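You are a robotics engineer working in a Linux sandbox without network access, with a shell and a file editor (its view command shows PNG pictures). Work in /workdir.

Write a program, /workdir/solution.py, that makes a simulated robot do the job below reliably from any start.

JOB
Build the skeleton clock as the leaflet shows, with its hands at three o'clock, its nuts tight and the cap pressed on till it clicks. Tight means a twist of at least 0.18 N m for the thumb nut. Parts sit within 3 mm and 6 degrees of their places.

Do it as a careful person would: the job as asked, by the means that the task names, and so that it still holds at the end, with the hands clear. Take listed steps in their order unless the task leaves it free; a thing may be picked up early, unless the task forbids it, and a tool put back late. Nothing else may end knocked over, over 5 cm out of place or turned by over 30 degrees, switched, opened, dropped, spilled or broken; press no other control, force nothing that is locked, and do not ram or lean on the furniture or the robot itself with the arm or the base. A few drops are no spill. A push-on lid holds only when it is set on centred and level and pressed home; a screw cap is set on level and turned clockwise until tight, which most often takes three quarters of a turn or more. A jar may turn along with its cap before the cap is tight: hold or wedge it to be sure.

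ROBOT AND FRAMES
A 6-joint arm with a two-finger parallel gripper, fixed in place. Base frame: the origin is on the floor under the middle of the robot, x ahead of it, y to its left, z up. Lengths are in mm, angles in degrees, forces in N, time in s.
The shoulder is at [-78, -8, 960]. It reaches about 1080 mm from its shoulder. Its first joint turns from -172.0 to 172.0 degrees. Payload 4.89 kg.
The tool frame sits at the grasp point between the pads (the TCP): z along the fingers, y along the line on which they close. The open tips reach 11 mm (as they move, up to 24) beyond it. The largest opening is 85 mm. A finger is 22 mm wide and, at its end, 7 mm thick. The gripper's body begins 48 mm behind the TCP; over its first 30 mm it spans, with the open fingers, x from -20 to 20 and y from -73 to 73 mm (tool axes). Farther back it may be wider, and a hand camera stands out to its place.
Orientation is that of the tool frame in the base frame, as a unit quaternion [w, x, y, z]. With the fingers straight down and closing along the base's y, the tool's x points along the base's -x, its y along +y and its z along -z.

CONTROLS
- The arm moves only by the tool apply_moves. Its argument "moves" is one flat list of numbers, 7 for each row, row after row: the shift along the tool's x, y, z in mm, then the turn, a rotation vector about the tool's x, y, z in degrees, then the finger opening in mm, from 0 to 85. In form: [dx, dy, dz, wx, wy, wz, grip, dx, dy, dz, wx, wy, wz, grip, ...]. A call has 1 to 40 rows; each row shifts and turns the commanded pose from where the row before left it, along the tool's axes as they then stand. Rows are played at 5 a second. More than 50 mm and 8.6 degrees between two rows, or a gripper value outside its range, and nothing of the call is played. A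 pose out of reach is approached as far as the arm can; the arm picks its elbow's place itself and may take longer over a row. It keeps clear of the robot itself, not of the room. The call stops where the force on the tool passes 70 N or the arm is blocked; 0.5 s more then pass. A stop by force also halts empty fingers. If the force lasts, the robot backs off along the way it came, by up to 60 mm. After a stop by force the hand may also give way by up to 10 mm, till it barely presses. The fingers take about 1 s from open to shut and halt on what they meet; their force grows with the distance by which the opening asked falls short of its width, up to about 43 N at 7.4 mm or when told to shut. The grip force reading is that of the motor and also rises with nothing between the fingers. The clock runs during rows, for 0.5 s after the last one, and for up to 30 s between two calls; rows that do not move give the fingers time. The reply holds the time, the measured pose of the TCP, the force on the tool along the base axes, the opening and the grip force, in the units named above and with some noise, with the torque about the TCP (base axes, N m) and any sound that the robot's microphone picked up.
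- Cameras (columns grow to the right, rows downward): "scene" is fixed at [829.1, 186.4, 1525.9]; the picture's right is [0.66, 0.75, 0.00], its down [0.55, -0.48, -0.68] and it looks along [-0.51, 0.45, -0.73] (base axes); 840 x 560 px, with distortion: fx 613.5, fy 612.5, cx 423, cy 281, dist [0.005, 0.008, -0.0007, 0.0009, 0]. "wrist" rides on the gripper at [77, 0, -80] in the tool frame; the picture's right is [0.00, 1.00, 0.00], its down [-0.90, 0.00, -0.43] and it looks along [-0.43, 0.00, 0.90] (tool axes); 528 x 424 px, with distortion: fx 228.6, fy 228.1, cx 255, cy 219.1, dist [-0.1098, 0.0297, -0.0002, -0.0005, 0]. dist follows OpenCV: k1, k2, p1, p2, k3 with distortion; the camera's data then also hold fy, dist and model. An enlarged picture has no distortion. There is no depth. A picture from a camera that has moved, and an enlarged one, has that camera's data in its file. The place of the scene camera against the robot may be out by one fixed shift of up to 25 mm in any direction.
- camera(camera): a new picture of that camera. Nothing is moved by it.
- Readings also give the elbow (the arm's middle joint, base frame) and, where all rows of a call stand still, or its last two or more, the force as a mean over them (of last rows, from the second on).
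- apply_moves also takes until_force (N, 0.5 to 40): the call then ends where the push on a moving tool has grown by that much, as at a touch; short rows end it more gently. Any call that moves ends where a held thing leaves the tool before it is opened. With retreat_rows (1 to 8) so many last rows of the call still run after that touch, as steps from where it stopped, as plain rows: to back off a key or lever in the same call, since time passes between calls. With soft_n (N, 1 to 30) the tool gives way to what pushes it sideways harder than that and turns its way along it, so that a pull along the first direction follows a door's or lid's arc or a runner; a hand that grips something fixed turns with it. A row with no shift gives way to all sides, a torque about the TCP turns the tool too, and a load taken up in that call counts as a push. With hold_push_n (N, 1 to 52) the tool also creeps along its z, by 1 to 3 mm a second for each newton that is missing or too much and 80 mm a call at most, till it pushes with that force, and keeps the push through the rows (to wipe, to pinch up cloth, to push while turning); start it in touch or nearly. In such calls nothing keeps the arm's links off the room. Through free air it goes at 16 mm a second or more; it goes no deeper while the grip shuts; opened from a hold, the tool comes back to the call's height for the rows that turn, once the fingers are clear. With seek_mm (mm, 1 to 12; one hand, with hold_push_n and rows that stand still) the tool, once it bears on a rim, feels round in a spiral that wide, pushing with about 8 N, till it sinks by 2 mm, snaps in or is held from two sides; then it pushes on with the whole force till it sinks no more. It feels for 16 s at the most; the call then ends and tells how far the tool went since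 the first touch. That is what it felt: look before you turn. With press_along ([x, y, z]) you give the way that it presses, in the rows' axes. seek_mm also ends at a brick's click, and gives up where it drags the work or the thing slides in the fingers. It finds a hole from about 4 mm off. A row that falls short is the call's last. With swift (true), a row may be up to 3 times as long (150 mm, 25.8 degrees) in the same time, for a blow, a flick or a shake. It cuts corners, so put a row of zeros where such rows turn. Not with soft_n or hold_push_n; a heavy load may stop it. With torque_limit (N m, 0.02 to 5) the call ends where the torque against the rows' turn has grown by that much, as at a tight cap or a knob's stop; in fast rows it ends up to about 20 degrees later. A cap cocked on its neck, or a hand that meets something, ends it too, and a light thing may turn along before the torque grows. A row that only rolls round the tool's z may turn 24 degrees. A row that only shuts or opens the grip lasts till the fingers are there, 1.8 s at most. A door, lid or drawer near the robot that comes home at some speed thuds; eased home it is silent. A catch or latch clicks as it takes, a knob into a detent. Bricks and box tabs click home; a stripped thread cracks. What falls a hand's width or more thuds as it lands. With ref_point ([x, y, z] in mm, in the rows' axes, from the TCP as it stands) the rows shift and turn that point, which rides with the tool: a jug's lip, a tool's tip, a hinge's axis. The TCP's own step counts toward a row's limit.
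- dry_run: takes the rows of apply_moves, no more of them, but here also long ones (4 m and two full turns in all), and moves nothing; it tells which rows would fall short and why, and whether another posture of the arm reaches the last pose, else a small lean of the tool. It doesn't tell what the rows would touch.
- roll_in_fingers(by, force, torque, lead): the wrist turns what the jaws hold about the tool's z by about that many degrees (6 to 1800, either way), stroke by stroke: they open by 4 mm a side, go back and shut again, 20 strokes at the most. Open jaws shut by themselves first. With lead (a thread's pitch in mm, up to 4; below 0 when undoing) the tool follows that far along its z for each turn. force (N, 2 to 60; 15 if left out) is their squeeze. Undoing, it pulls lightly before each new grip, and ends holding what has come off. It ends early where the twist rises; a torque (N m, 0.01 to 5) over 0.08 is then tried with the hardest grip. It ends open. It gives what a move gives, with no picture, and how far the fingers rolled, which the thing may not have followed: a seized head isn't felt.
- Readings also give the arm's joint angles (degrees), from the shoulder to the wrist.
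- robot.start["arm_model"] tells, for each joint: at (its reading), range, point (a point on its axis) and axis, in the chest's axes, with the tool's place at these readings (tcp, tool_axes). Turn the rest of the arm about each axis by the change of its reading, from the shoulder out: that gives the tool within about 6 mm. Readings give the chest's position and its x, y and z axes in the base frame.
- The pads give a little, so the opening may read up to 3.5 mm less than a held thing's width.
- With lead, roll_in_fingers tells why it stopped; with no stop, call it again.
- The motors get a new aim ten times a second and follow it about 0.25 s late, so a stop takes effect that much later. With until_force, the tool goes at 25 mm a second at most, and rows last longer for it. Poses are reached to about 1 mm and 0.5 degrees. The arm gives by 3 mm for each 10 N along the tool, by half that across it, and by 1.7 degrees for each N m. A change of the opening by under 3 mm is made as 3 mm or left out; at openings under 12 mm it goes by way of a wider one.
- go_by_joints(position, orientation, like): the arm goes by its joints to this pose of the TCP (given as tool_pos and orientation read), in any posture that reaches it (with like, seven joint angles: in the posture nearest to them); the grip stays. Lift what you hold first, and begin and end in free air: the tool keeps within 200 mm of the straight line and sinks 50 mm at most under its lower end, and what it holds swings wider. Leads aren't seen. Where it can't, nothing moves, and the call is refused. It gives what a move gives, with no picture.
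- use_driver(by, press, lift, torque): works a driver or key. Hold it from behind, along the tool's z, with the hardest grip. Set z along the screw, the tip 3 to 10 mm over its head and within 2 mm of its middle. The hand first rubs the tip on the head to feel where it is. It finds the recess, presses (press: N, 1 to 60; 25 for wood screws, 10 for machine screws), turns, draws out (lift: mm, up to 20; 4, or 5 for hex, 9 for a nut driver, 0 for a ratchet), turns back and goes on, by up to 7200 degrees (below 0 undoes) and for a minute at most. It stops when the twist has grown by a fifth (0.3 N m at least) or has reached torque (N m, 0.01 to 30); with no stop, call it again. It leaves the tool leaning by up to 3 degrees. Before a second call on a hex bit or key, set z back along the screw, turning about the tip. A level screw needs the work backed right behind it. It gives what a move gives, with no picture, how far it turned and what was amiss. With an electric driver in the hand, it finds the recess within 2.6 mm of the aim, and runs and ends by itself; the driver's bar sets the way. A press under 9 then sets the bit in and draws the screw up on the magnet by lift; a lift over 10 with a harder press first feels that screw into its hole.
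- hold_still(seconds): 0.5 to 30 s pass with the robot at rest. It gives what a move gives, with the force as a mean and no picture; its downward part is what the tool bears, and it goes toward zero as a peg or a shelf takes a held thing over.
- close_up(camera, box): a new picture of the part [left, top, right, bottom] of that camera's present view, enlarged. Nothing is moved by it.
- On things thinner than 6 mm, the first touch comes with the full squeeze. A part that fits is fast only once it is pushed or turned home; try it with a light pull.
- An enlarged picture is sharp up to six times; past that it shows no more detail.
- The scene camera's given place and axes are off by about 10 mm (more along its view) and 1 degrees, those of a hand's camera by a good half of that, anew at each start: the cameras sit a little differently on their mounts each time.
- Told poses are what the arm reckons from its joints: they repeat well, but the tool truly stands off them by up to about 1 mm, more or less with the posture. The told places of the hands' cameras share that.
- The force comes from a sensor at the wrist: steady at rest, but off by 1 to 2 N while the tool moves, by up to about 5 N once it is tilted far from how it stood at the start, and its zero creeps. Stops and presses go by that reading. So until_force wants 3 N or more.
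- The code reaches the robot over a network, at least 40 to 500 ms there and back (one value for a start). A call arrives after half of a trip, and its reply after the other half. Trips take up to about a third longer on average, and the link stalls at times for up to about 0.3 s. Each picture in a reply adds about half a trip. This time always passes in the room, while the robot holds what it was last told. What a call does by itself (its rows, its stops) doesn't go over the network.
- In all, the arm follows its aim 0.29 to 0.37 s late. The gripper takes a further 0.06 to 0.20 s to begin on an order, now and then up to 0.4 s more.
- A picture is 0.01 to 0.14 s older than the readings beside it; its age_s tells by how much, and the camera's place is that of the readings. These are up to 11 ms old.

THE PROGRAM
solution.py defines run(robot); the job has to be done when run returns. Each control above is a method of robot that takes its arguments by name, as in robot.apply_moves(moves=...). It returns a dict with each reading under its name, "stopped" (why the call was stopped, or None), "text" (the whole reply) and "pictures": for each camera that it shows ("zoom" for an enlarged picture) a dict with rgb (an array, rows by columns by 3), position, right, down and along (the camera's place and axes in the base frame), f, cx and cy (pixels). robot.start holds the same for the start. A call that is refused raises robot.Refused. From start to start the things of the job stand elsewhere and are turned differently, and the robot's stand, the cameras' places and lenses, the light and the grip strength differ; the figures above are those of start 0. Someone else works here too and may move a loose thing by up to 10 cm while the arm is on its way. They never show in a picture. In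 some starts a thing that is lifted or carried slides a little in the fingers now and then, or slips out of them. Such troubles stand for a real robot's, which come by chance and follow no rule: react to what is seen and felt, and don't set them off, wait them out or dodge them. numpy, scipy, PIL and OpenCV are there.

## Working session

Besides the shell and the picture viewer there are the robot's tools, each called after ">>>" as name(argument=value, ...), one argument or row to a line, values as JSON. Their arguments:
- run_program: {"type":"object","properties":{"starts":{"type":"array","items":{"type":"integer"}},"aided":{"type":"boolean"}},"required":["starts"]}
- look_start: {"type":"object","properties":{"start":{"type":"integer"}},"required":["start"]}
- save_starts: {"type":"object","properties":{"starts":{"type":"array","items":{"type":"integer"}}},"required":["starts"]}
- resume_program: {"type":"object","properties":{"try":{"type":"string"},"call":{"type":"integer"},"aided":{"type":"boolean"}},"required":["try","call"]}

Start 0 reads:
time_s: 0.0
tool_pos: [-99.8, 434.6, 1042.1]
orientation: [0.0, 0.0, 1.0, -0.001]
contact_force: [0.0, 0.0, 0.0]
ft_torque: [0.0, 0.0, 0.0]
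grip_width: 85.2
gripper_force: 0.1
joint angles: [93.3, -4.8, 0.0, 109.5, 104.6, 90.0, 93.3]
elbow: [55.0, -36.0, 1383.1]
chest position: [-0.1, -0.2, 959.9]
chest axes: [[1.0, 0.0, 0.0], [0.0, 1.0, 0.0], [0.0, 0.0, 1.0]]
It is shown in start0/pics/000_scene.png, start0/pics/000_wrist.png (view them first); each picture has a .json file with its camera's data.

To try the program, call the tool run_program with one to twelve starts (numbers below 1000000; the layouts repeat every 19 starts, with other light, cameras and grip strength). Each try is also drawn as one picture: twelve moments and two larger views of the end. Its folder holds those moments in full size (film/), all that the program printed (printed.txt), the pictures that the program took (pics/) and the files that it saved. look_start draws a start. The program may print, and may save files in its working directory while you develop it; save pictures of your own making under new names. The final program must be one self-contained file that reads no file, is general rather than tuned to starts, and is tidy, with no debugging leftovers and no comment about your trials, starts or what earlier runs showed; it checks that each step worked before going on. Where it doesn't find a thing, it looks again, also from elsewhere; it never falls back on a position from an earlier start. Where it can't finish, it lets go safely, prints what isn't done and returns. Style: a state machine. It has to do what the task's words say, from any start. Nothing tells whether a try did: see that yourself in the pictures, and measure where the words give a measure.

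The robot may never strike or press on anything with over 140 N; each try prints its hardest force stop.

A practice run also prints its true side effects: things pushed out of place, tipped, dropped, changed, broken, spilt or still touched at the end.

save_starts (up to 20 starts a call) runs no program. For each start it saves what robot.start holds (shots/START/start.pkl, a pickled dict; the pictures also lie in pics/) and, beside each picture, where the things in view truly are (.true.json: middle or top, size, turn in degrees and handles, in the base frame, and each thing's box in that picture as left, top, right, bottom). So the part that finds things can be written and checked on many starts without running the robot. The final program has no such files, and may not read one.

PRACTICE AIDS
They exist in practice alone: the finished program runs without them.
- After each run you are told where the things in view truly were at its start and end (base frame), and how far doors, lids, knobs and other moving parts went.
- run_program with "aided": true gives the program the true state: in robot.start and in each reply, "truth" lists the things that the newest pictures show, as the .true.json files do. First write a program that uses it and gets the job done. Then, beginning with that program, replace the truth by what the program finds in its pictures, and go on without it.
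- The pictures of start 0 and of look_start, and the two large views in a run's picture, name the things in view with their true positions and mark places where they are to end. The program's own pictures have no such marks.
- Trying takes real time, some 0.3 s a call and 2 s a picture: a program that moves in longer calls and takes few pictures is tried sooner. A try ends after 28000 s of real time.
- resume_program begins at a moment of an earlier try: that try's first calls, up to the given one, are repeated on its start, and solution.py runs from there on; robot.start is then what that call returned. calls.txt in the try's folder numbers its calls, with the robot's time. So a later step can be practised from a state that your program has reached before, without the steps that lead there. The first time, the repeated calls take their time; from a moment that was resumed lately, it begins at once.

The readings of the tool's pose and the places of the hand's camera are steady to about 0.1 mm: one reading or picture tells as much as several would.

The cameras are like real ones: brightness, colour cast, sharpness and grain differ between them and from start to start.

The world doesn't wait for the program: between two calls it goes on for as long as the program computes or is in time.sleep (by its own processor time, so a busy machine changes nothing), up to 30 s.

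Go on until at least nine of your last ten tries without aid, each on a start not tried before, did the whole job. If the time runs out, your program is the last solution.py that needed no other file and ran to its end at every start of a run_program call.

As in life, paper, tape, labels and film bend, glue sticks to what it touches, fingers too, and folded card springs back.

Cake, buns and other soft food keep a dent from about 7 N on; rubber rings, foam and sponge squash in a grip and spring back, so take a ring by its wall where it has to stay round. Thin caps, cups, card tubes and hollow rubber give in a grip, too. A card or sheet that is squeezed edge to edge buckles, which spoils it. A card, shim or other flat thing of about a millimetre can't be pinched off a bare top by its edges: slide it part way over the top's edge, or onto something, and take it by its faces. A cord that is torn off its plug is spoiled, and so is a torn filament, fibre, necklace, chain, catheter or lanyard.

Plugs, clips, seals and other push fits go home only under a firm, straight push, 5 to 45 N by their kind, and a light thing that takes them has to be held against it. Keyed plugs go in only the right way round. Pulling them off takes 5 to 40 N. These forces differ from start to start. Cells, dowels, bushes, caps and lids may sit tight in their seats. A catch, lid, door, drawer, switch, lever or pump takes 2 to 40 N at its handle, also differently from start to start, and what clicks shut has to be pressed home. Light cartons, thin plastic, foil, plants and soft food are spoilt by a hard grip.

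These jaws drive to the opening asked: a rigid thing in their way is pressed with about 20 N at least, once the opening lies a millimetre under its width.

```bash
cd /workdir; ls -laR . | head -50; cat start0/pics/*.json; nproc; free -g; python3 -c "import cv2, scipy, numpy; print(cv2.__version__, scipy.__version__, numpy.__version__)"
```

```text
.:
total 16
drwxr-xr-x  4 agent agent 4096 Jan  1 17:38 .
drwxr-xr-x 22 root  root  4096 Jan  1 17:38 ..
drwxr-xr-x  2 agent agent 4096 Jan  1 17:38 pics
drwxr-xr-x  3 agent agent 4096 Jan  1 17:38 start0

./pics:
total 8
drwxr-xr-x 2 agent agent 4096 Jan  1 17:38 .
drwxr-xr-x 4 agent agent 4096 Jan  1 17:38 ..

./start0:
total 12
drwxr-xr-x 3 agent agent 4096 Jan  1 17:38 .
drwxr-xr-x 4 agent agent 4096 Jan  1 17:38 ..
drwxr-xr-x 2 agent agent 4096 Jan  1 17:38 pics

./start0/pics:
total 972
drwxr-xr-x 2 agent agent   4096 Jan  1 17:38 .
drwxr-xr-x 3 agent agent   4096 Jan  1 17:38 ..
-rw-r--r-- 1 agent agent    270 Jan  1  1970 000_scene.json
-rw-r--r-- 1 agent agent 653279 Jan  1  1970 000_scene.png
-rw-r--r-- 1 agent agent    275 Jan  1  1970 000_wrist.json
-rw-r--r-- 1 agent agent 321873 Jan  1  1970 000_wrist.png
{"position": [829.1, 186.4, 1525.9], "right": [0.6611, 0.7503, 0.0], "down": [0.549, -0.4838, -0.6816], "along": [-0.5114, 0.4506, -0.7317], "f": 613.5, "cx": 423.0, "cy": 281.0, "fy": 612.5, "dist": [0.005, 0.008, -0.0007, 0.0009, 0], "model": "radial", "age_s": 0.083}{"position": [-175.4, 435.7, 1121.4], "right": [-0.0011, 1.0, -0.0016], "down": [0.9036, 0.0016, 0.4284], "along": [0.4284, -0.001, -0.9036], "f": 228.6, "cx": 255.0, "cy": 219.1, "fy": 228.1, "dist": [-0.1098, 0.0297, -0.0002, -0.0005, 0], "model": "radial", "age_s": 0.036}2
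               total        used        free      shared  buff/cache   available
Mem:               3           0           3           0           0           3
Swap:              0           0           0
4.12.0 1.16.1 2.3.5
```

View /workdir/start0/pics/000_scene.png

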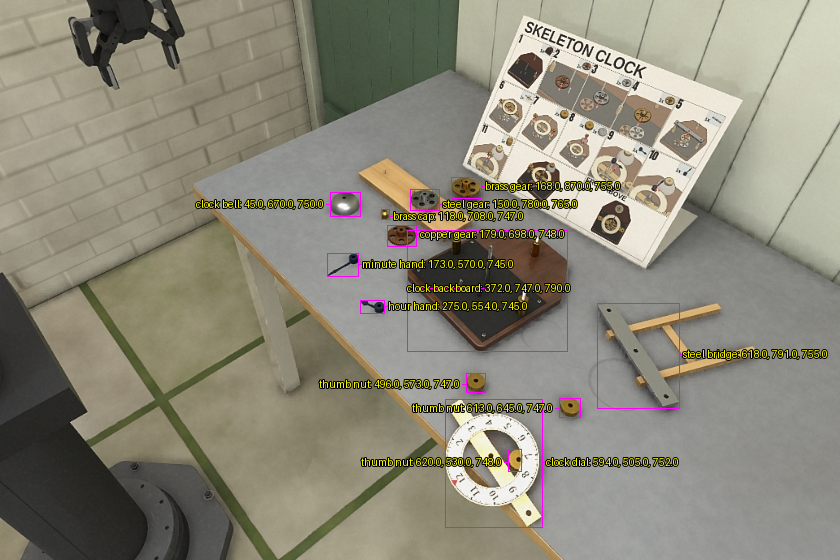

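View /workdir/start0/pics/000_wrist.png

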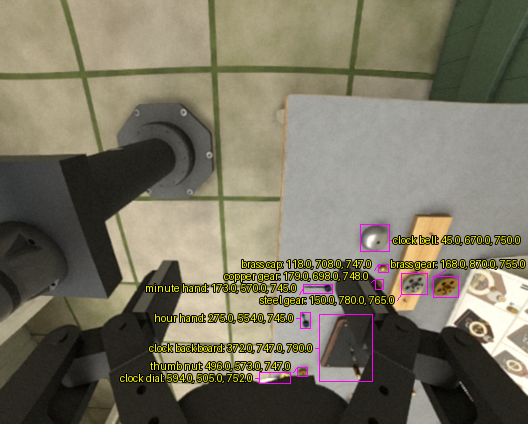

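>>> save_starts(
  starts=[0,1,2,3,4,5,6,7,8,9,10,11,12,13,14,15,16,17,18],
)

```text
shots/0: start.pkl, pics/000_scene.true.json, pics/000_wrist.true.json
shots/1: start.pkl, pics/000_scene.true.json, pics/000_wrist.true.json
shots/2: start.pkl, pics/000_scene.true.json, pics/000_wrist.true.json
shots/3: start.pkl, pics/000_scene.true.json, pics/000_wrist.true.json
shots/4: start.pkl, pics/000_scene.true.json, pics/000_wrist.true.json
shots/5: start.pkl, pics/000_scene.true.json, pics/000_wrist.true.json
shots/6: start.pkl, pics/000_scene.true.json, pics/000_wrist.true.json
shots/7: start.pkl, pics/000_scene.true.json, pics/000_wrist.true.json
shots/8: start.pkl, pics/000_scene.true.json, pics/000_wrist.true.json
shots/9: start.pkl, pics/000_scene.true.json, pics/000_wrist.true.json
shots/10: start.pkl, pics/000_scene.true.json, pics/000_wrist.true.json
shots/11: start.pkl, pics/000_scene.true.json, pics/000_wrist.true.json
shots/12: start.pkl, pics/000_scene.true.json, pics/000_wrist.true.json
shots/13: start.pkl, pics/000_scene.true.json, pics/000_wrist.true.json
shots/14: start.pkl, pics/000_scene.true.json, pics/000_wrist.true.json
shots/15: start.pkl, pics/000_scene.true.json, pics/000_wrist.true.json
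shots/16: start.pkl, pics/000_scene.true.json, pics/000_wrist.true.json
shots/17: start.pkl, pics/000_scene.true.json, pics/000_wrist.true.json
shots/18: start.pkl, pics/000_scene.true.json, pics/000_wrist.true.json
```

```bash
cd /workdir; ls -R shots | head -30; ls pics | head; cat shots/0/*.true.json shots/0/pics/*.true.json 2>/dev/null
```

```text
shots:
0
1
10
11
12
13
14
15
16
17
18
2
3
4
5
6
7
8
9

shots/0:
pics
start.pkl

shots/0/pics:
000_scene.json
000_scene.png
000_scene.true.json
000_wrist.json
{"time_s": 0.0, "things": [{"name": "clock backboard", "centre": [372.0, 747.0, 790.0], "size": [200.0, 244.0, 99.0], "yaw": -5.0, "tilt": 0, "foot_top_z": [740.0, 839.0], "box": [407, 230, 567, 351]}, {"name": "copper gear", "centre": [179.0, 698.0, 748.0], "size": [49.0, 49.0, 16.0], "yaw": 32.0, "tilt": 0, "foot_top_z": [740.0, 756.0], "box": [387, 225, 416, 246]}, {"name": "steel gear", "centre": [150.0, 780.0, 765.0], "size": [51.0, 51.0, 23.0], "yaw": -133.0, "tilt": 0, "foot_top_z": [754.0, 777.0], "box": [410, 189, 439, 210]}, {"name": "brass gear", "centre": [168.0, 870.0, 755.0], "size": [53.0, 53.0, 30.0], "yaw": -65.0, "tilt": 0, "foot_top_z": [740.0, 770.0], "box": [451, 177, 481, 198]}, {"name": "steel bridge", "centre": [618.0, 791.0, 755.0], "size": [192.0, 26.0, 6.0], "yaw": -24.0, "tilt": 0, "foot_top_z": [752.0, 758.0], "box": [597, 303, 679, 408]}, {"name": "clock dial", "centre": [594.0, 505.0, 752.0], "size": [190.0, 124.0, 14.0], "yaw": 168.0, "tilt": 15, "foot_top_z": [727.0, 777.0], "box": [445, 399, 542, 527]}, {"name": "hour hand", "centre": [275.0, 554.0, 745.0], "size": [16.0, 46.0, 10.0], "yaw": 110.0, "tilt": 0, "foot_top_z": [740.0, 750.0], "box": [360, 300, 384, 313]}, {"name": "minute hand", "centre": [173.0, 570.0, 745.0], "size": [16.0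, 64.0, 10.0], "yaw": 179.0, "tilt": 0, "foot_top_z": [740.0, 750.0], "box": [327, 253, 358, 276]}, {"name": "clock bell", "centre": [45.0, 670.0, 750.0], "size": [56.0, 56.0, 21.0], "yaw": -22.0, "tilt": 0, "foot_top_z": [740.0, 761.0], "box": [330, 192, 360, 216]}, {"name": "thumb nut", "centre": [496.0, 573.0, 747.0], "size": [25.0, 25.0, 14.0], "yaw": -10.0, "tilt": 0, "foot_top_z": [740.0, 754.0], "box": [466, 373, 485, 392]}, {"name": "thumb nut", "centre": [620.0, 530.0, 748.0], "size": [25.0, 25.0, 14.0], "yaw": -24.0, "tilt": 10, "foot_top_z": [738.0, 758.0], "box": [508, 449, 521, 471]}, {"name": "thumb nut", "centre": [613.0, 645.0, 747.0], "size": [25.0, 25.0, 14.0], "yaw": -91.0, "tilt": 0, "foot_top_z": [740.0, 754.0], "box": [559, 398, 580, 417]}, {"name": "brass cap", "centre": [118.0, 708.0, 747.0], "size": [15.0, 15.0, 15.0], "yaw": 170.0, "tilt": 0, "foot_top_z": [740.0, 755.0], "box": [381, 209, 389, 219]}]}{"time_s": 0.0, "things": [{"name": "clock backboard", "centre": [372.0, 747.0, 790.0], "size": [200.0, 244.0, 99.0], "yaw": -5.0, "tilt": 0, "foot_top_z": [740.0, 839.0], "box": [319, 314, 372, 381]}, {"name": "copper gear", "centre": [179.0, 698.0, 748.0], "size": [49.0, 49.0, 16.0], "yaw": 32.0, "tilt": 0, "foot_top_z": [740.0, 756.0], "box": [375, 279, 383, 289]}, {"name": "steel gear", "centre": [150.0, 780.0, 765.0], "size": [51.0, 51.0, 23.0], "yaw": -133.0, "tilt": 0, "foot_top_z": [754.0, 777.0], "box": [401, 273, 427, 294]}, {"name": "brass gear", "centre": [168.0, 870.0, 755.0], "size": [53.0, 53.0, 30.0], "yaw": -65.0, "tilt": 0, "foot_top_z": [740.0, 770.0], "box": [433, 276, 458, 297]}, {"name": "steel bridge", "centre": [618.0, 791.0, 755.0], "size": [192.0, 26.0, 6.0], "yaw": -24.0, "tilt": 0, "foot_top_z": [752.0, 758.0]}, {"name":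 "clock dial", "centre": [594.0, 505.0, 752.0], "size": [190.0, 124.0, 14.0], "yaw": 168.0, "tilt": 15, "foot_top_z": [727.0, 777.0], "box": [259, 372, 290, 383]}, {"name": "hour hand", "centre": [275.0, 554.0, 745.0], "size": [16.0, 46.0, 10.0], "yaw": 110.0, "tilt": 0, "foot_top_z": [740.0, 750.0], "box": [300, 312, 310, 328]}, {"name": "minute hand", "centre": [173.0, 570.0, 745.0], "size": [16.0, 64.0, 10.0], "yaw": 179.0, "tilt": 0, "foot_top_z": [740.0, 750.0], "box": [303, 284, 332, 293]}, {"name": "clock bell", "centre": [45.0, 670.0, 750.0], "size": [56.0, 56.0, 21.0], "yaw": -22.0, "tilt": 0, "foot_top_z": [740.0, 761.0], "box": [360, 224, 389, 251]}, {"name": "thumb nut", "centre": [496.0, 573.0, 747.0], "size": [25.0, 25.0, 14.0], "yaw": -10.0, "tilt": 0, "foot_top_z": [740.0, 754.0], "box": [297, 367, 307, 376]}, {"name": "thumb nut", "centre": [620.0, 530.0, 748.0], "size": [25.0, 25.0, 14.0], "yaw": -24.0, "tilt": 10, "foot_top_z": [738.0, 758.0]}, {"name": "thumb nut", "centre": [613.0, 645.0, 747.0], "size": [25.0, 25.0, 14.0], "yaw": -91.0, "tilt": 0, "foot_top_z": [740.0, 754.0]}, {"name": "brass cap", "centre": [118.0, 708.0, 747.0], "size": [15.0, 15.0, 15.0], "yaw": 170.0, "tilt": 0, "foot_top_z": [740.0, 755.0], "box": [378, 264, 388, 272]}]}
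```

```bash
cd /workdir; python3 -c "
import json,pickle
d=pickle.load(open('shots/0/start.pkl','rb'))
for k,v in d.items():
    if k!='pictures': print(k,':',v)
print({k:{kk:(vv if kk!='rgb' else vv.shape) for kk,vv in v.items()} for k,v in d['pictures'].items()})
for s in range(19):
    t=json.load(open(f'shots/{s}/pics/000_scene.true.json'))
    d=pickle.load(open(f'shots/{s}/start.pkl','rb'))
    print('---',s,d['tool_pos'],d['pictures']['scene']['position'], d['chest_position'] if 'chest_position' in d else '')
    for x in t['things']: print('  ',x['name'],x['centre'],x['size'],x['yaw'],x['tilt'],x['foot_top_z'])
" | head -150
```

```text
stopped : None
text : time_s: 0.0
tool_pos: [-99.8, 434.6, 1042.1]
orientation: [0.0, 0.0, 1.0, -0.001]
contact_force: [0.0, 0.0, 0.0]
ft_torque: [0.0, 0.0, 0.0]
grip_width: 85.2
gripper_force: 0.1
joint angles: [93.3, -4.8, 0.0, 109.5, 104.6, 90.0, 93.3]
elbow: [55.0, -36.0, 1383.1]
chest position: [-0.1, -0.2, 959.9]
chest axes: [[1.0, 0.0, 0.0], [0.0, 1.0, 0.0], [0.0, 0.0, 1.0]]
time_s : 0.0
tool_pos : [-99.8, 434.6, 1042.1]
orientation : [0.0, 0.0, 1.0, -0.001]
contact_force : [0.0, 0.0, 0.0]
ft_torque : [0.0, 0.0, 0.0]
grip_width : 85.2
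gripper_force : 0.1
joint angles : [93.3, -4.8, 0.0, 109.5, 104.6, 90.0, 93.3]
elbow : [55.0, -36.0, 1383.1]
chest position : [-0.1, -0.2, 959.9]
chest axes : [[1.0, 0.0, 0.0], [0.0, 1.0, 0.0], [0.0, 0.0, 1.0]]
arm_model : {'at': [93.32, -4.85, 0.0, 109.51, 104.61, 89.96, 93.3], 'range': [[-170.0, 170.0], [-95.0, 112.0], [0.0, 0.0], [2.0, 164.0], [-66.0, 273.0], [-170.0, 170.0], [-175.0, 175.0]], 'point': [[60.0, 0.0, 0.0], [-77.8, -8.0, 0.0], [-77.8, -8.0, 0.0], [55.1, -36.3, 423.5], [33.1, 342.3, 324.2], [-93.7, 335.0, 324.2], [-99.6, 434.7, 224.2]], 'axis': [[0.0, 0.0, 1.0], [-0.9983, -0.058, 0.0], [0.0, 0.0, 0.0], [-0.9983, -0.058, 0.0], [0.9983, 0.058, 0.0], [0.058, -0.9983, 0.0009], [-0.0007, -0.001, -1.0]], 'slides': [False, False, False, False, False, False, False], 'tcp': [-99.7, 434.5, 82.1], 'tool_axes': [[-1.0, -0.0003, 0.0007], [-0.0004, 1.0, -0.001], [-0.0007, -0.001, -1.0]]}
{'scene': {'position': array([ 829.1,  186.4, 1525.9]), 'right': array([0.6611, 0.7503, 0.    ]), 'down': array([ 0.549 , -0.4838, -0.6816]), 'along': array([-0.5114,  0.4506, -0.7317]), 'f': 613.5, 'cx': 423.0, 'cy': 281.0, 'fy': 612.5, 'dist': array([ 0.005 ,  0.008 , -0.0007,  0.0009,  0.    ]), 'model': 'radial', 'age_s': 0.083, 'rgb': (560, 840, 3)}, 'wrist': {'position': array([-175.4,  435.7, 1121.4]), 'right': array([-0.0011,  1.    , -0.0016]), 'down': array([0.9036, 0.0016, 0.4284]), 'along': array([ 0.4284, -0.001 , -0.9036]), 'f': 228.6, 'cx': 255.0, 'cy': 219.1, 'fy': 228.1, 'dist': array([-0.1098,  0.0297, -0.0002, -0.0005,  0.    ]), 'model': 'radial', 'age_s': 0.036, 'rgb': (424, 528, 3)}}
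--- 0 [-99.8, 434.6, 1042.1] [ 829.1  186.4 1525.9] 
   clock backboard [372.0, 747.0, 790.0] [200.0, 244.0, 99.0] -5.0 0 [740.0, 839.0]
   copper gear [179.0, 698.0, 748.0] [49.0, 49.0, 16.0] 32.0 0 [740.0, 756.0]
   steel gear [150.0, 780.0, 765.0] [51.0, 51.0, 23.0] -133.0 0 [754.0, 777.0]
   brass gear [168.0, 870.0, 755.0] [53.0, 53.0, 30.0] -65.0 0 [740.0, 770.0]
   steel bridge [618.0, 791.0, 755.0] [192.0, 26.0, 6.0] -24.0 0 [752.0, 758.0]
   clock dial [594.0, 505.0, 752.0] [190.0, 124.0, 14.0] 168.0 15 [727.0, 777.0]
   hour hand [275.0, 554.0, 745.0] [16.0, 46.0, 10.0] 110.0 0 [740.0, 750.0]
   minute hand [173.0, 570.0, 745.0] [16.0, 64.0, 10.0] 179.0 0 [740.0, 750.0]
   clock bell [45.0, 670.0, 750.0] [56.0, 56.0, 21.0] -22.0 0 [740.0, 761.0]
   thumb nut [496.0, 573.0, 747.0] [25.0, 25.0, 14.0] -10.0 0 [740.0, 754.0]
   thumb nut [620.0, 530.0, 748.0] [25.0, 25.0, 14.0] -24.0 10 [738.0, 758.0]
   thumb nut [613.0, 645.0, 747.0] [25.0, 25.0, 14.0] -91.0 0 [740.0, 754.0]
   brass cap [118.0, 708.0, 747.0] [15.0, 15.0, 15.0] 170.0 0 [740.0, 755.0]
--- 1 [211.6, 518.1, 1070.8] [ 780.1 -483.  1404. ] 
   clock backboard [740.0, 366.0, 790.0] [200.0, 244.0, 99.0] -37.0 0 [740.0, 839.0]
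   copper gear [571.0, 472.0, 748.0] [49.0, 49.0, 16.0] 47.0 0 [740.0, 756.0]
   steel gear [670.0, 532.0, 765.0] [51.0, 51.0, 23.0] -128.0 0 [754.0, 777.0]
   brass gear [638.0, 640.0, 756.0] [53.0, 53.0, 30.0] 79.0 36 [724.0, 788.0]
   steel bridge [877.0, 153.0, 755.0] [192.0, 26.0, 6.0] -41.0 0 [752.0, 758.0]
   clock dial [993.0, 245.0, 757.0] [190.0, 124.0, 14.0] -123.0 12 [733.0, 780.0]
   hour hand [538.0, 394.0, 745.0] [16.0, 46.0, 10.0] -95.0 0 [740.0, 750.0]
   minute hand [503.0, 327.0, 745.0] [16.0, 64.0, 10.0] -32.0 0 [740.0, 750.0]
   clock bell [374.0, 559.0, 750.0] [56.0, 56.0, 21.0] -67.0 0 [740.0, 761.0]
   thumb nut [657.0, 169.0, 747.0] [25.0, 25.0, 14.0] 65.0 0 [740.0, 754.0]
   thumb nut [769.0, 164.0, 747.0] [25.0, 25.0, 14.0] 117.0 0 [740.0, 754.0]
   thumb nut [848.0, 104.0, 747.0] [25.0, 25.0, 14.0] 146.0 0 [740.0, 754.0]
   brass cap [470.0, 539.0, 747.0] [15.0, 15.0, 15.0] 78.0 0 [740.0, 755.0]
--- 2 [557.5, -60.8, 1074.9] [ 107.2  527.3 1581.1] 
   clock backboard [782.0, 322.0, 790.0] [200.0, 244.0, 99.0] -40.0 0 [740.0, 839.0]
   copper gear [499.0, 281.0, 750.0] [49.0, 49.0, 16.0] 124.0 0 [741.0, 758.0]
   steel gear [332.0, 535.0, 751.0] [51.0, 51.0, 23.0] 76.0 0 [740.0, 763.0]
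   brass gear [438.0, 636.0, 755.0] [53.0, 53.0, 30.0] 63.0 0 [740.0, 770.0]
   steel bridge [852.0, 66.0, 755.0] [192.0, 26.0, 6.0] -34.0 0 [752.0, 758.0]
   clock dial [928.0, 188.0, 757.0] [190.0, 124.0, 14.0] 41.0 1 [747.0, 767.0]
   hour hand [519.0, 281.0, 745.0] [16.0, 46.0, 10.0] 86.0 0 [740.0, 750.0]
   minute hand [448.0, 482.0, 745.0] [16.0, 64.0, 10.0] 155.0 0 [740.0, 750.0]
   clock bell [396.0, 370.0, 750.0] [56.0, 56.0, 21.0] 171.0 0 [740.0, 761.0]
   thumb nut [682.0, 145.0, 747.0] [25.0, 25.0, 14.0] 89.0 0 [740.0, 754.0]
   thumb nut [764.0, 20.0, 747.0] [25.0, 25.0, 14.0] 24.0 0 [740.0, 754.0]
   thumb nut [944.0, -41.0, 747.0] [25.0, 25.0, 14.0] 153.0 0 [740.0, 754.0]
   brass cap [537.0, 424.0, 747.0] [15.0, 15.0, 15.0] -148.0 0 [740.0, 755.0]
--- 3 [424.9, 378.6, 1101.6] [-185.6  149.8 1978.4] 
   clock backboard [353.0, 671.0, 790.0] [200.0, 244.0, 99.0] 1.0 0 [740.0, 839.0]
   copper gear [48.0, 560.0, 748.0] [49.0, 49.0, 16.0] -27.0 0 [740.0, 756.0]
   steel gear [188.0, 870.0, 751.0] [51.0, 51.0, 23.0] -175.0 0 [740.0, 763.0]
   brass gear [-18.0, 698.0, 755.0] [53.0, 53.0, 30.0] -63.0 0 [740.0, 770.0]
   steel bridge [670.0, 658.0, 755.0] [192.0, 26.0, 6.0] 13.0 0 [752.0, 758.0]
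   clock dial [665.0, 848.0, 758.0] [190.0, 124.0, 14.0] -30.0 9 [735.0, 782.0]
   hour hand [168.0, 677.0, 745.0] [16.0, 46.0, 10.0] 49.0 0 [740.0, 750.0]
   minute hand [176.0, 518.0, 745.0] [16.0, 64.0, 10.0] -72.0 0 [740.0, 750.0]
   clock bell [73.0, 889.0, 750.0] [56.0, 56.0, 21.0] 41.0 0 [740.0, 761.0]
   thumb nut [496.0, 645.0, 747.0] [25.0, 25.0, 14.0] -40.0 0 [740.0, 754.0]
   thumb nut [652.0, 581.0, 747.0] [25.0, 25.0, 14.0] 57.0 0 [740.0, 754.0]
   thumb nut [565.0, 544.0, 747.0] [25.0, 25.0, 14.0] 76.0 0 [740.0, 754.0]
   brass cap [65.0, 718.0, 747.0] [15.0, 15.0, 15.0] 19.0 0 [740.0, 755.0]
--- 4 [538.1, -21.3, 1008.7] [  44.2  651.9 1357.6] 
   clock backboard [865.0, 355.0, 790.0] [200.0, 244.0, 99.0] -137.0 0 [740.0, 839.0]
   copper gear [587.0, 198.0, 748.0] [49.0, 49.0, 16.0] -8.0 0 [740.0, 756.0]
   steel gear [533.0, 540.0, 751.0] [51.0, 51.0, 23.0] 174.0 0 [740.0, 763.0]
   brass gear [644.0, 398.0, 755.0] [53.0, 53.0, 30.0] 131.0 0 [740.0, 770.0]
   steel bridge [867.0, 55.0, 755.0] [192.0, 26.0, 6.0] -53.0 0 [752.0, 758.0]
   clock dial [1033.0, 114.0, 759.0] [190.0, 124.0, 14.0] -100.0 9 [734.0, 783.0]
   hour hand [656.0, 240.0, 745.0] [16.0, 46.0, 10.0] -45.0 0 [740.0, 750.0]
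   minute hand [462.0, 364.0, 745.0] [16.0, 64.0, 10.0] -120.0 0 [740.0, 750.0]
   clock bell [660.0, 685.0, 750.0] [56.0, 56.0, 21.0] -56.0 0 [740.0, 761.0]
   thumb nut [797.0, 196.0, 747.0] [25.0, 25.0, 14.0] -4.0 0 [740.0, 754.0]
   thumb nut [771.0, 38.0, 747.0] [25.0, 25.0, 14.0] -112.0 0 [740.0, 754.0]
   thumb nut [972.0, -52.0, 747.0] [25.0, 25.0, 14.0] 66.0 0 [740.0, 754.0]
   brass cap [410.0, 498.0, 747.0] [15.0, 15.0, 15.0] 83.0 0 [740.0, 755.0]
--- 5 [552.9, 90.7, 1037.4] [  77.4  721.  1621.3] 
   clock backboard [680.0, 324.0, 790.0] [200.0, 244.0, 99.0] 137.0 0 [740.0, 839.0]
   copper gear [445.0, 693.0, 762.0] [49.0, 49.0, 16.0] 95.0 0 [754.0, 770.0]
   steel gear [434.0, 375.0, 751.0] [51.0, 51.0, 23.0] 13.0 0 [740.0, 763.0]
   brass gear [478.0, 267.0, 755.0] [53.0, 53.0, 30.0] -172.0 0 [740.0, 770.0]
   steel bridge [884.0, 67.0, 755.0] [192.0, 26.0, 6.0] -17.0 0 [752.0, 758.0]
   clock dial [1018.0, 171.0, 755.0] [190.0, 124.0, 14.0] 153.0 5 [739.0, 771.0]
   hour hand [463.0, 382.0, 745.0] [16.0, 46.0, 10.0] 31.0 0 [740.0, 750.0]
   minute hand [499.0, 420.0, 745.0] [16.0, 64.0, 10.0] 16.0 0 [740.0, 750.0]
   clock bell [413.0, 553.0, 750.0] [56.0, 56.0, 21.0] -2.0 0 [740.0, 761.0]
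   thumb nut [724.0, 114.0, 747.0] [25.0, 25.0, 14.0] -148.0 0 [740.0, 754.0]
   thumb nut [714.0, 41.0, 747.0] [25.0, 25.0, 14.0] 100.0 0 [740.0, 754.0]
   thumb nut [781.0, -37.0, 747.0] [25.0, 25.0, 14.0] 149.0 0 [740.0, 754.0]
   brass cap [352.0, 617.0, 747.0] [15.0, 15.0, 15.0] 153.0 0 [740.0, 755.0]
--- 6 [540.7, 40.2, 1074.2] [-261.1  568.  1652.2] 
   clock backboard [847.0, 324.0, 790.0] [200.0, 244.0, 99.0] -127.0 0 [740.0, 839.0]
   copper gear [488.0, 323.0, 748.0] [49.0, 49.0, 16.0] 177.0 0 [740.0, 756.0]
   steel gear [556.0, 270.0, 751.0] [51.0, 51.0, 23.0] -54.0 0 [740.0, 763.0]
   brass gear [493.0, 482.0, 755.0] [53.0, 53.0, 30.0] 22.0 0 [740.0, 770.0]
   steel bridge [927.0, 33.0, 755.0] [192.0, 26.0, 6.0] -42.0 0 [752.0, 758.0]
   clock dial [1072.0, 88.0, 757.0] [190.0, 124.0, 14.0] -30.0 6 [739.0, 775.0]
   hour hand [652.0, 293.0, 745.0] [16.0, 46.0, 10.0] -7.0 0 [740.0, 750.0]
   minute hand [439.0, 420.0, 745.0] [16.0, 64.0, 10.0] 10.0 0 [740.0, 750.0]
   clock bell [707.0, 566.0, 750.0] [56.0, 56.0, 21.0] 28.0 0 [740.0, 761.0]
   thumb nut [778.0, 93.0, 747.0] [25.0, 25.0, 14.0] 40.0 0 [740.0, 754.0]
   thumb nut [818.0, -47.0, 747.0] [25.0, 25.0, 14.0] -123.0 0 [740.0, 754.0]
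   thumb nut [783.0, 157.0, 747.0] [25.0, 25.0, 14.0] 13.0 0 [740.0, 754.0]
   brass cap [443.0, 530.0, 747.0] [15.0, 15.0, 15.0] -95.0 0 [740.0, 755.0]
--- 7 [481.1, 307.9, 1072.2] [ 949.   458.9 1524. ] 
   clock backboard [360.0, 737.0, 790.0] [200.0, 244.0, 99.0] -7.0 0 [740.0, 839.0]
   copper gear [145.0, 600.0, 748.0] [49.0, 49.0, 16.0] -110.0 0 [740.0, 756.0]
   steel gear [62.0, 546.0, 751.0] [51.0, 51.0, 23.0] -31.0 0 [740.0, 763.0]
   brass gear [136.0, 797.0, 769.0] [53.0, 53.0, 30.0] -82.0 0 [754.0, 784.0]
   steel bridge [591.0, 608.0, 755.0] [192.0, 26.0, 6.0] -17.0 0 [752.0, 758.0]
   clock dial [599.0, 744.0, 758.0] [190.0, 124.0, 14.0] 71.0 13 [736.0, 779.0]
   hour hand [148.0, 679.0, 745.0] [16.0, 46.0, 10.0] -25.0 0 [740.0, 750.0]
   minute hand [60.0, 681.0, 745.0] [16.0, 64.0, 10.0] 162.0 0 [740.0, 750.0]
   clock bell [-139.0, 732.0, 750.0] [56.0, 56.0, 21.0] 124.0 0 [740.0, 761.0]
   thumb nut [386.0, 561.0, 747.0] [25.0, 25.0, 14.0] 170.0 0 [740.0, 754.0]
   thumb nut [562.0, 518.0, 747.0] [25.0, 25.0, 14.0] -66.0 0 [740.0, 754.0]
   thumb nut [722.0, 627.0, 747.0] [25.0, 25.0, 14.0] -176.0 0 [740.0, 754.0]
   brass cap [34.0, 565.0, 747.0] [15.0, 15.0, 15.0] 154.0 0 [740.0, 755.0]
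--- 8 [342.8, 288.8, 1115.4] [-299.9  764.4 1545.7] 
   clock backboard [761.0, 432.0, 790.0] [200.0, 244.0, 99.0] -48.0 0 [740.0, 839.0]
   copper gear [543.0, 550.0, 749.0] [49.0, 49.0, 16.0] 85.0 2 [740.0, 758.0]
   steel gear [552.0, 787.0, 753.0] [51.0, 51.0, 23.0] -157.0 14 [734.0, 772.0]
   brass gear [653.0, 642.0, 755.0] [53.0, 53.0, 30.0] -56.0 0 [740.0, 770.0]
   steel bridge [933.0, 210.0, 755.0] [192.0, 26.0, 6.0] -43.0 0 [752.0, 758.0]
   clock dial [1004.0, 394.0, 752.0] [190.0, 124.0, 14.0] -133.0 7 [734.0, 770.0]
   hour hand [638.0, 529.0, 745.0] [16.0, 46.0, 10.0] -36.0 0 [740.0, 750.0]
   minute hand [566.0, 553.0, 745.0] [16.0, 64.0, 10.0] 5.0 0 [740.0, 750.0]
   clock bell [462.0, 676.0, 750.0] [56.0, 56.0, 21.0] 70.0 0 [740.0, 761.0]
   thumb nut [799.0, 240.0, 747.0] [25.0, 25.0, 14.0] -56.0 0 [740.0, 754.0]
   thumb nut [881.0, 185.0, 747.0] [25.0, 25.0, 14.0] -6.0 0 [740.0, 754.0]
   thumb nut [965.0, 79.0, 747.0] [25.0, 25.0, 14.0] -95.0 0 [740.0, 754.0]Exception ignored on flushing sys.stdout:
BrokenPipeError: [Errno 32] Broken pipe
```

```bash
cd /workdir; python3 -c "
import cv2,numpy as np,pickle
for j,rng in enumerate([range(0,6),range(6,12),range(12,18)]):
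    ims=[pickle.load(open(f'shots/{s}/start.pkl','rb'))['pictures']['scene']['rgb'][:,:,::-1] for s in rng]
    M=np.vstack([np.hstack(ims[i*2:i*2+2]) for i in range(3)])
    cv2.imwrite(f'/tmp/m{j}.png',M)
"
```

```text
(no output)
```

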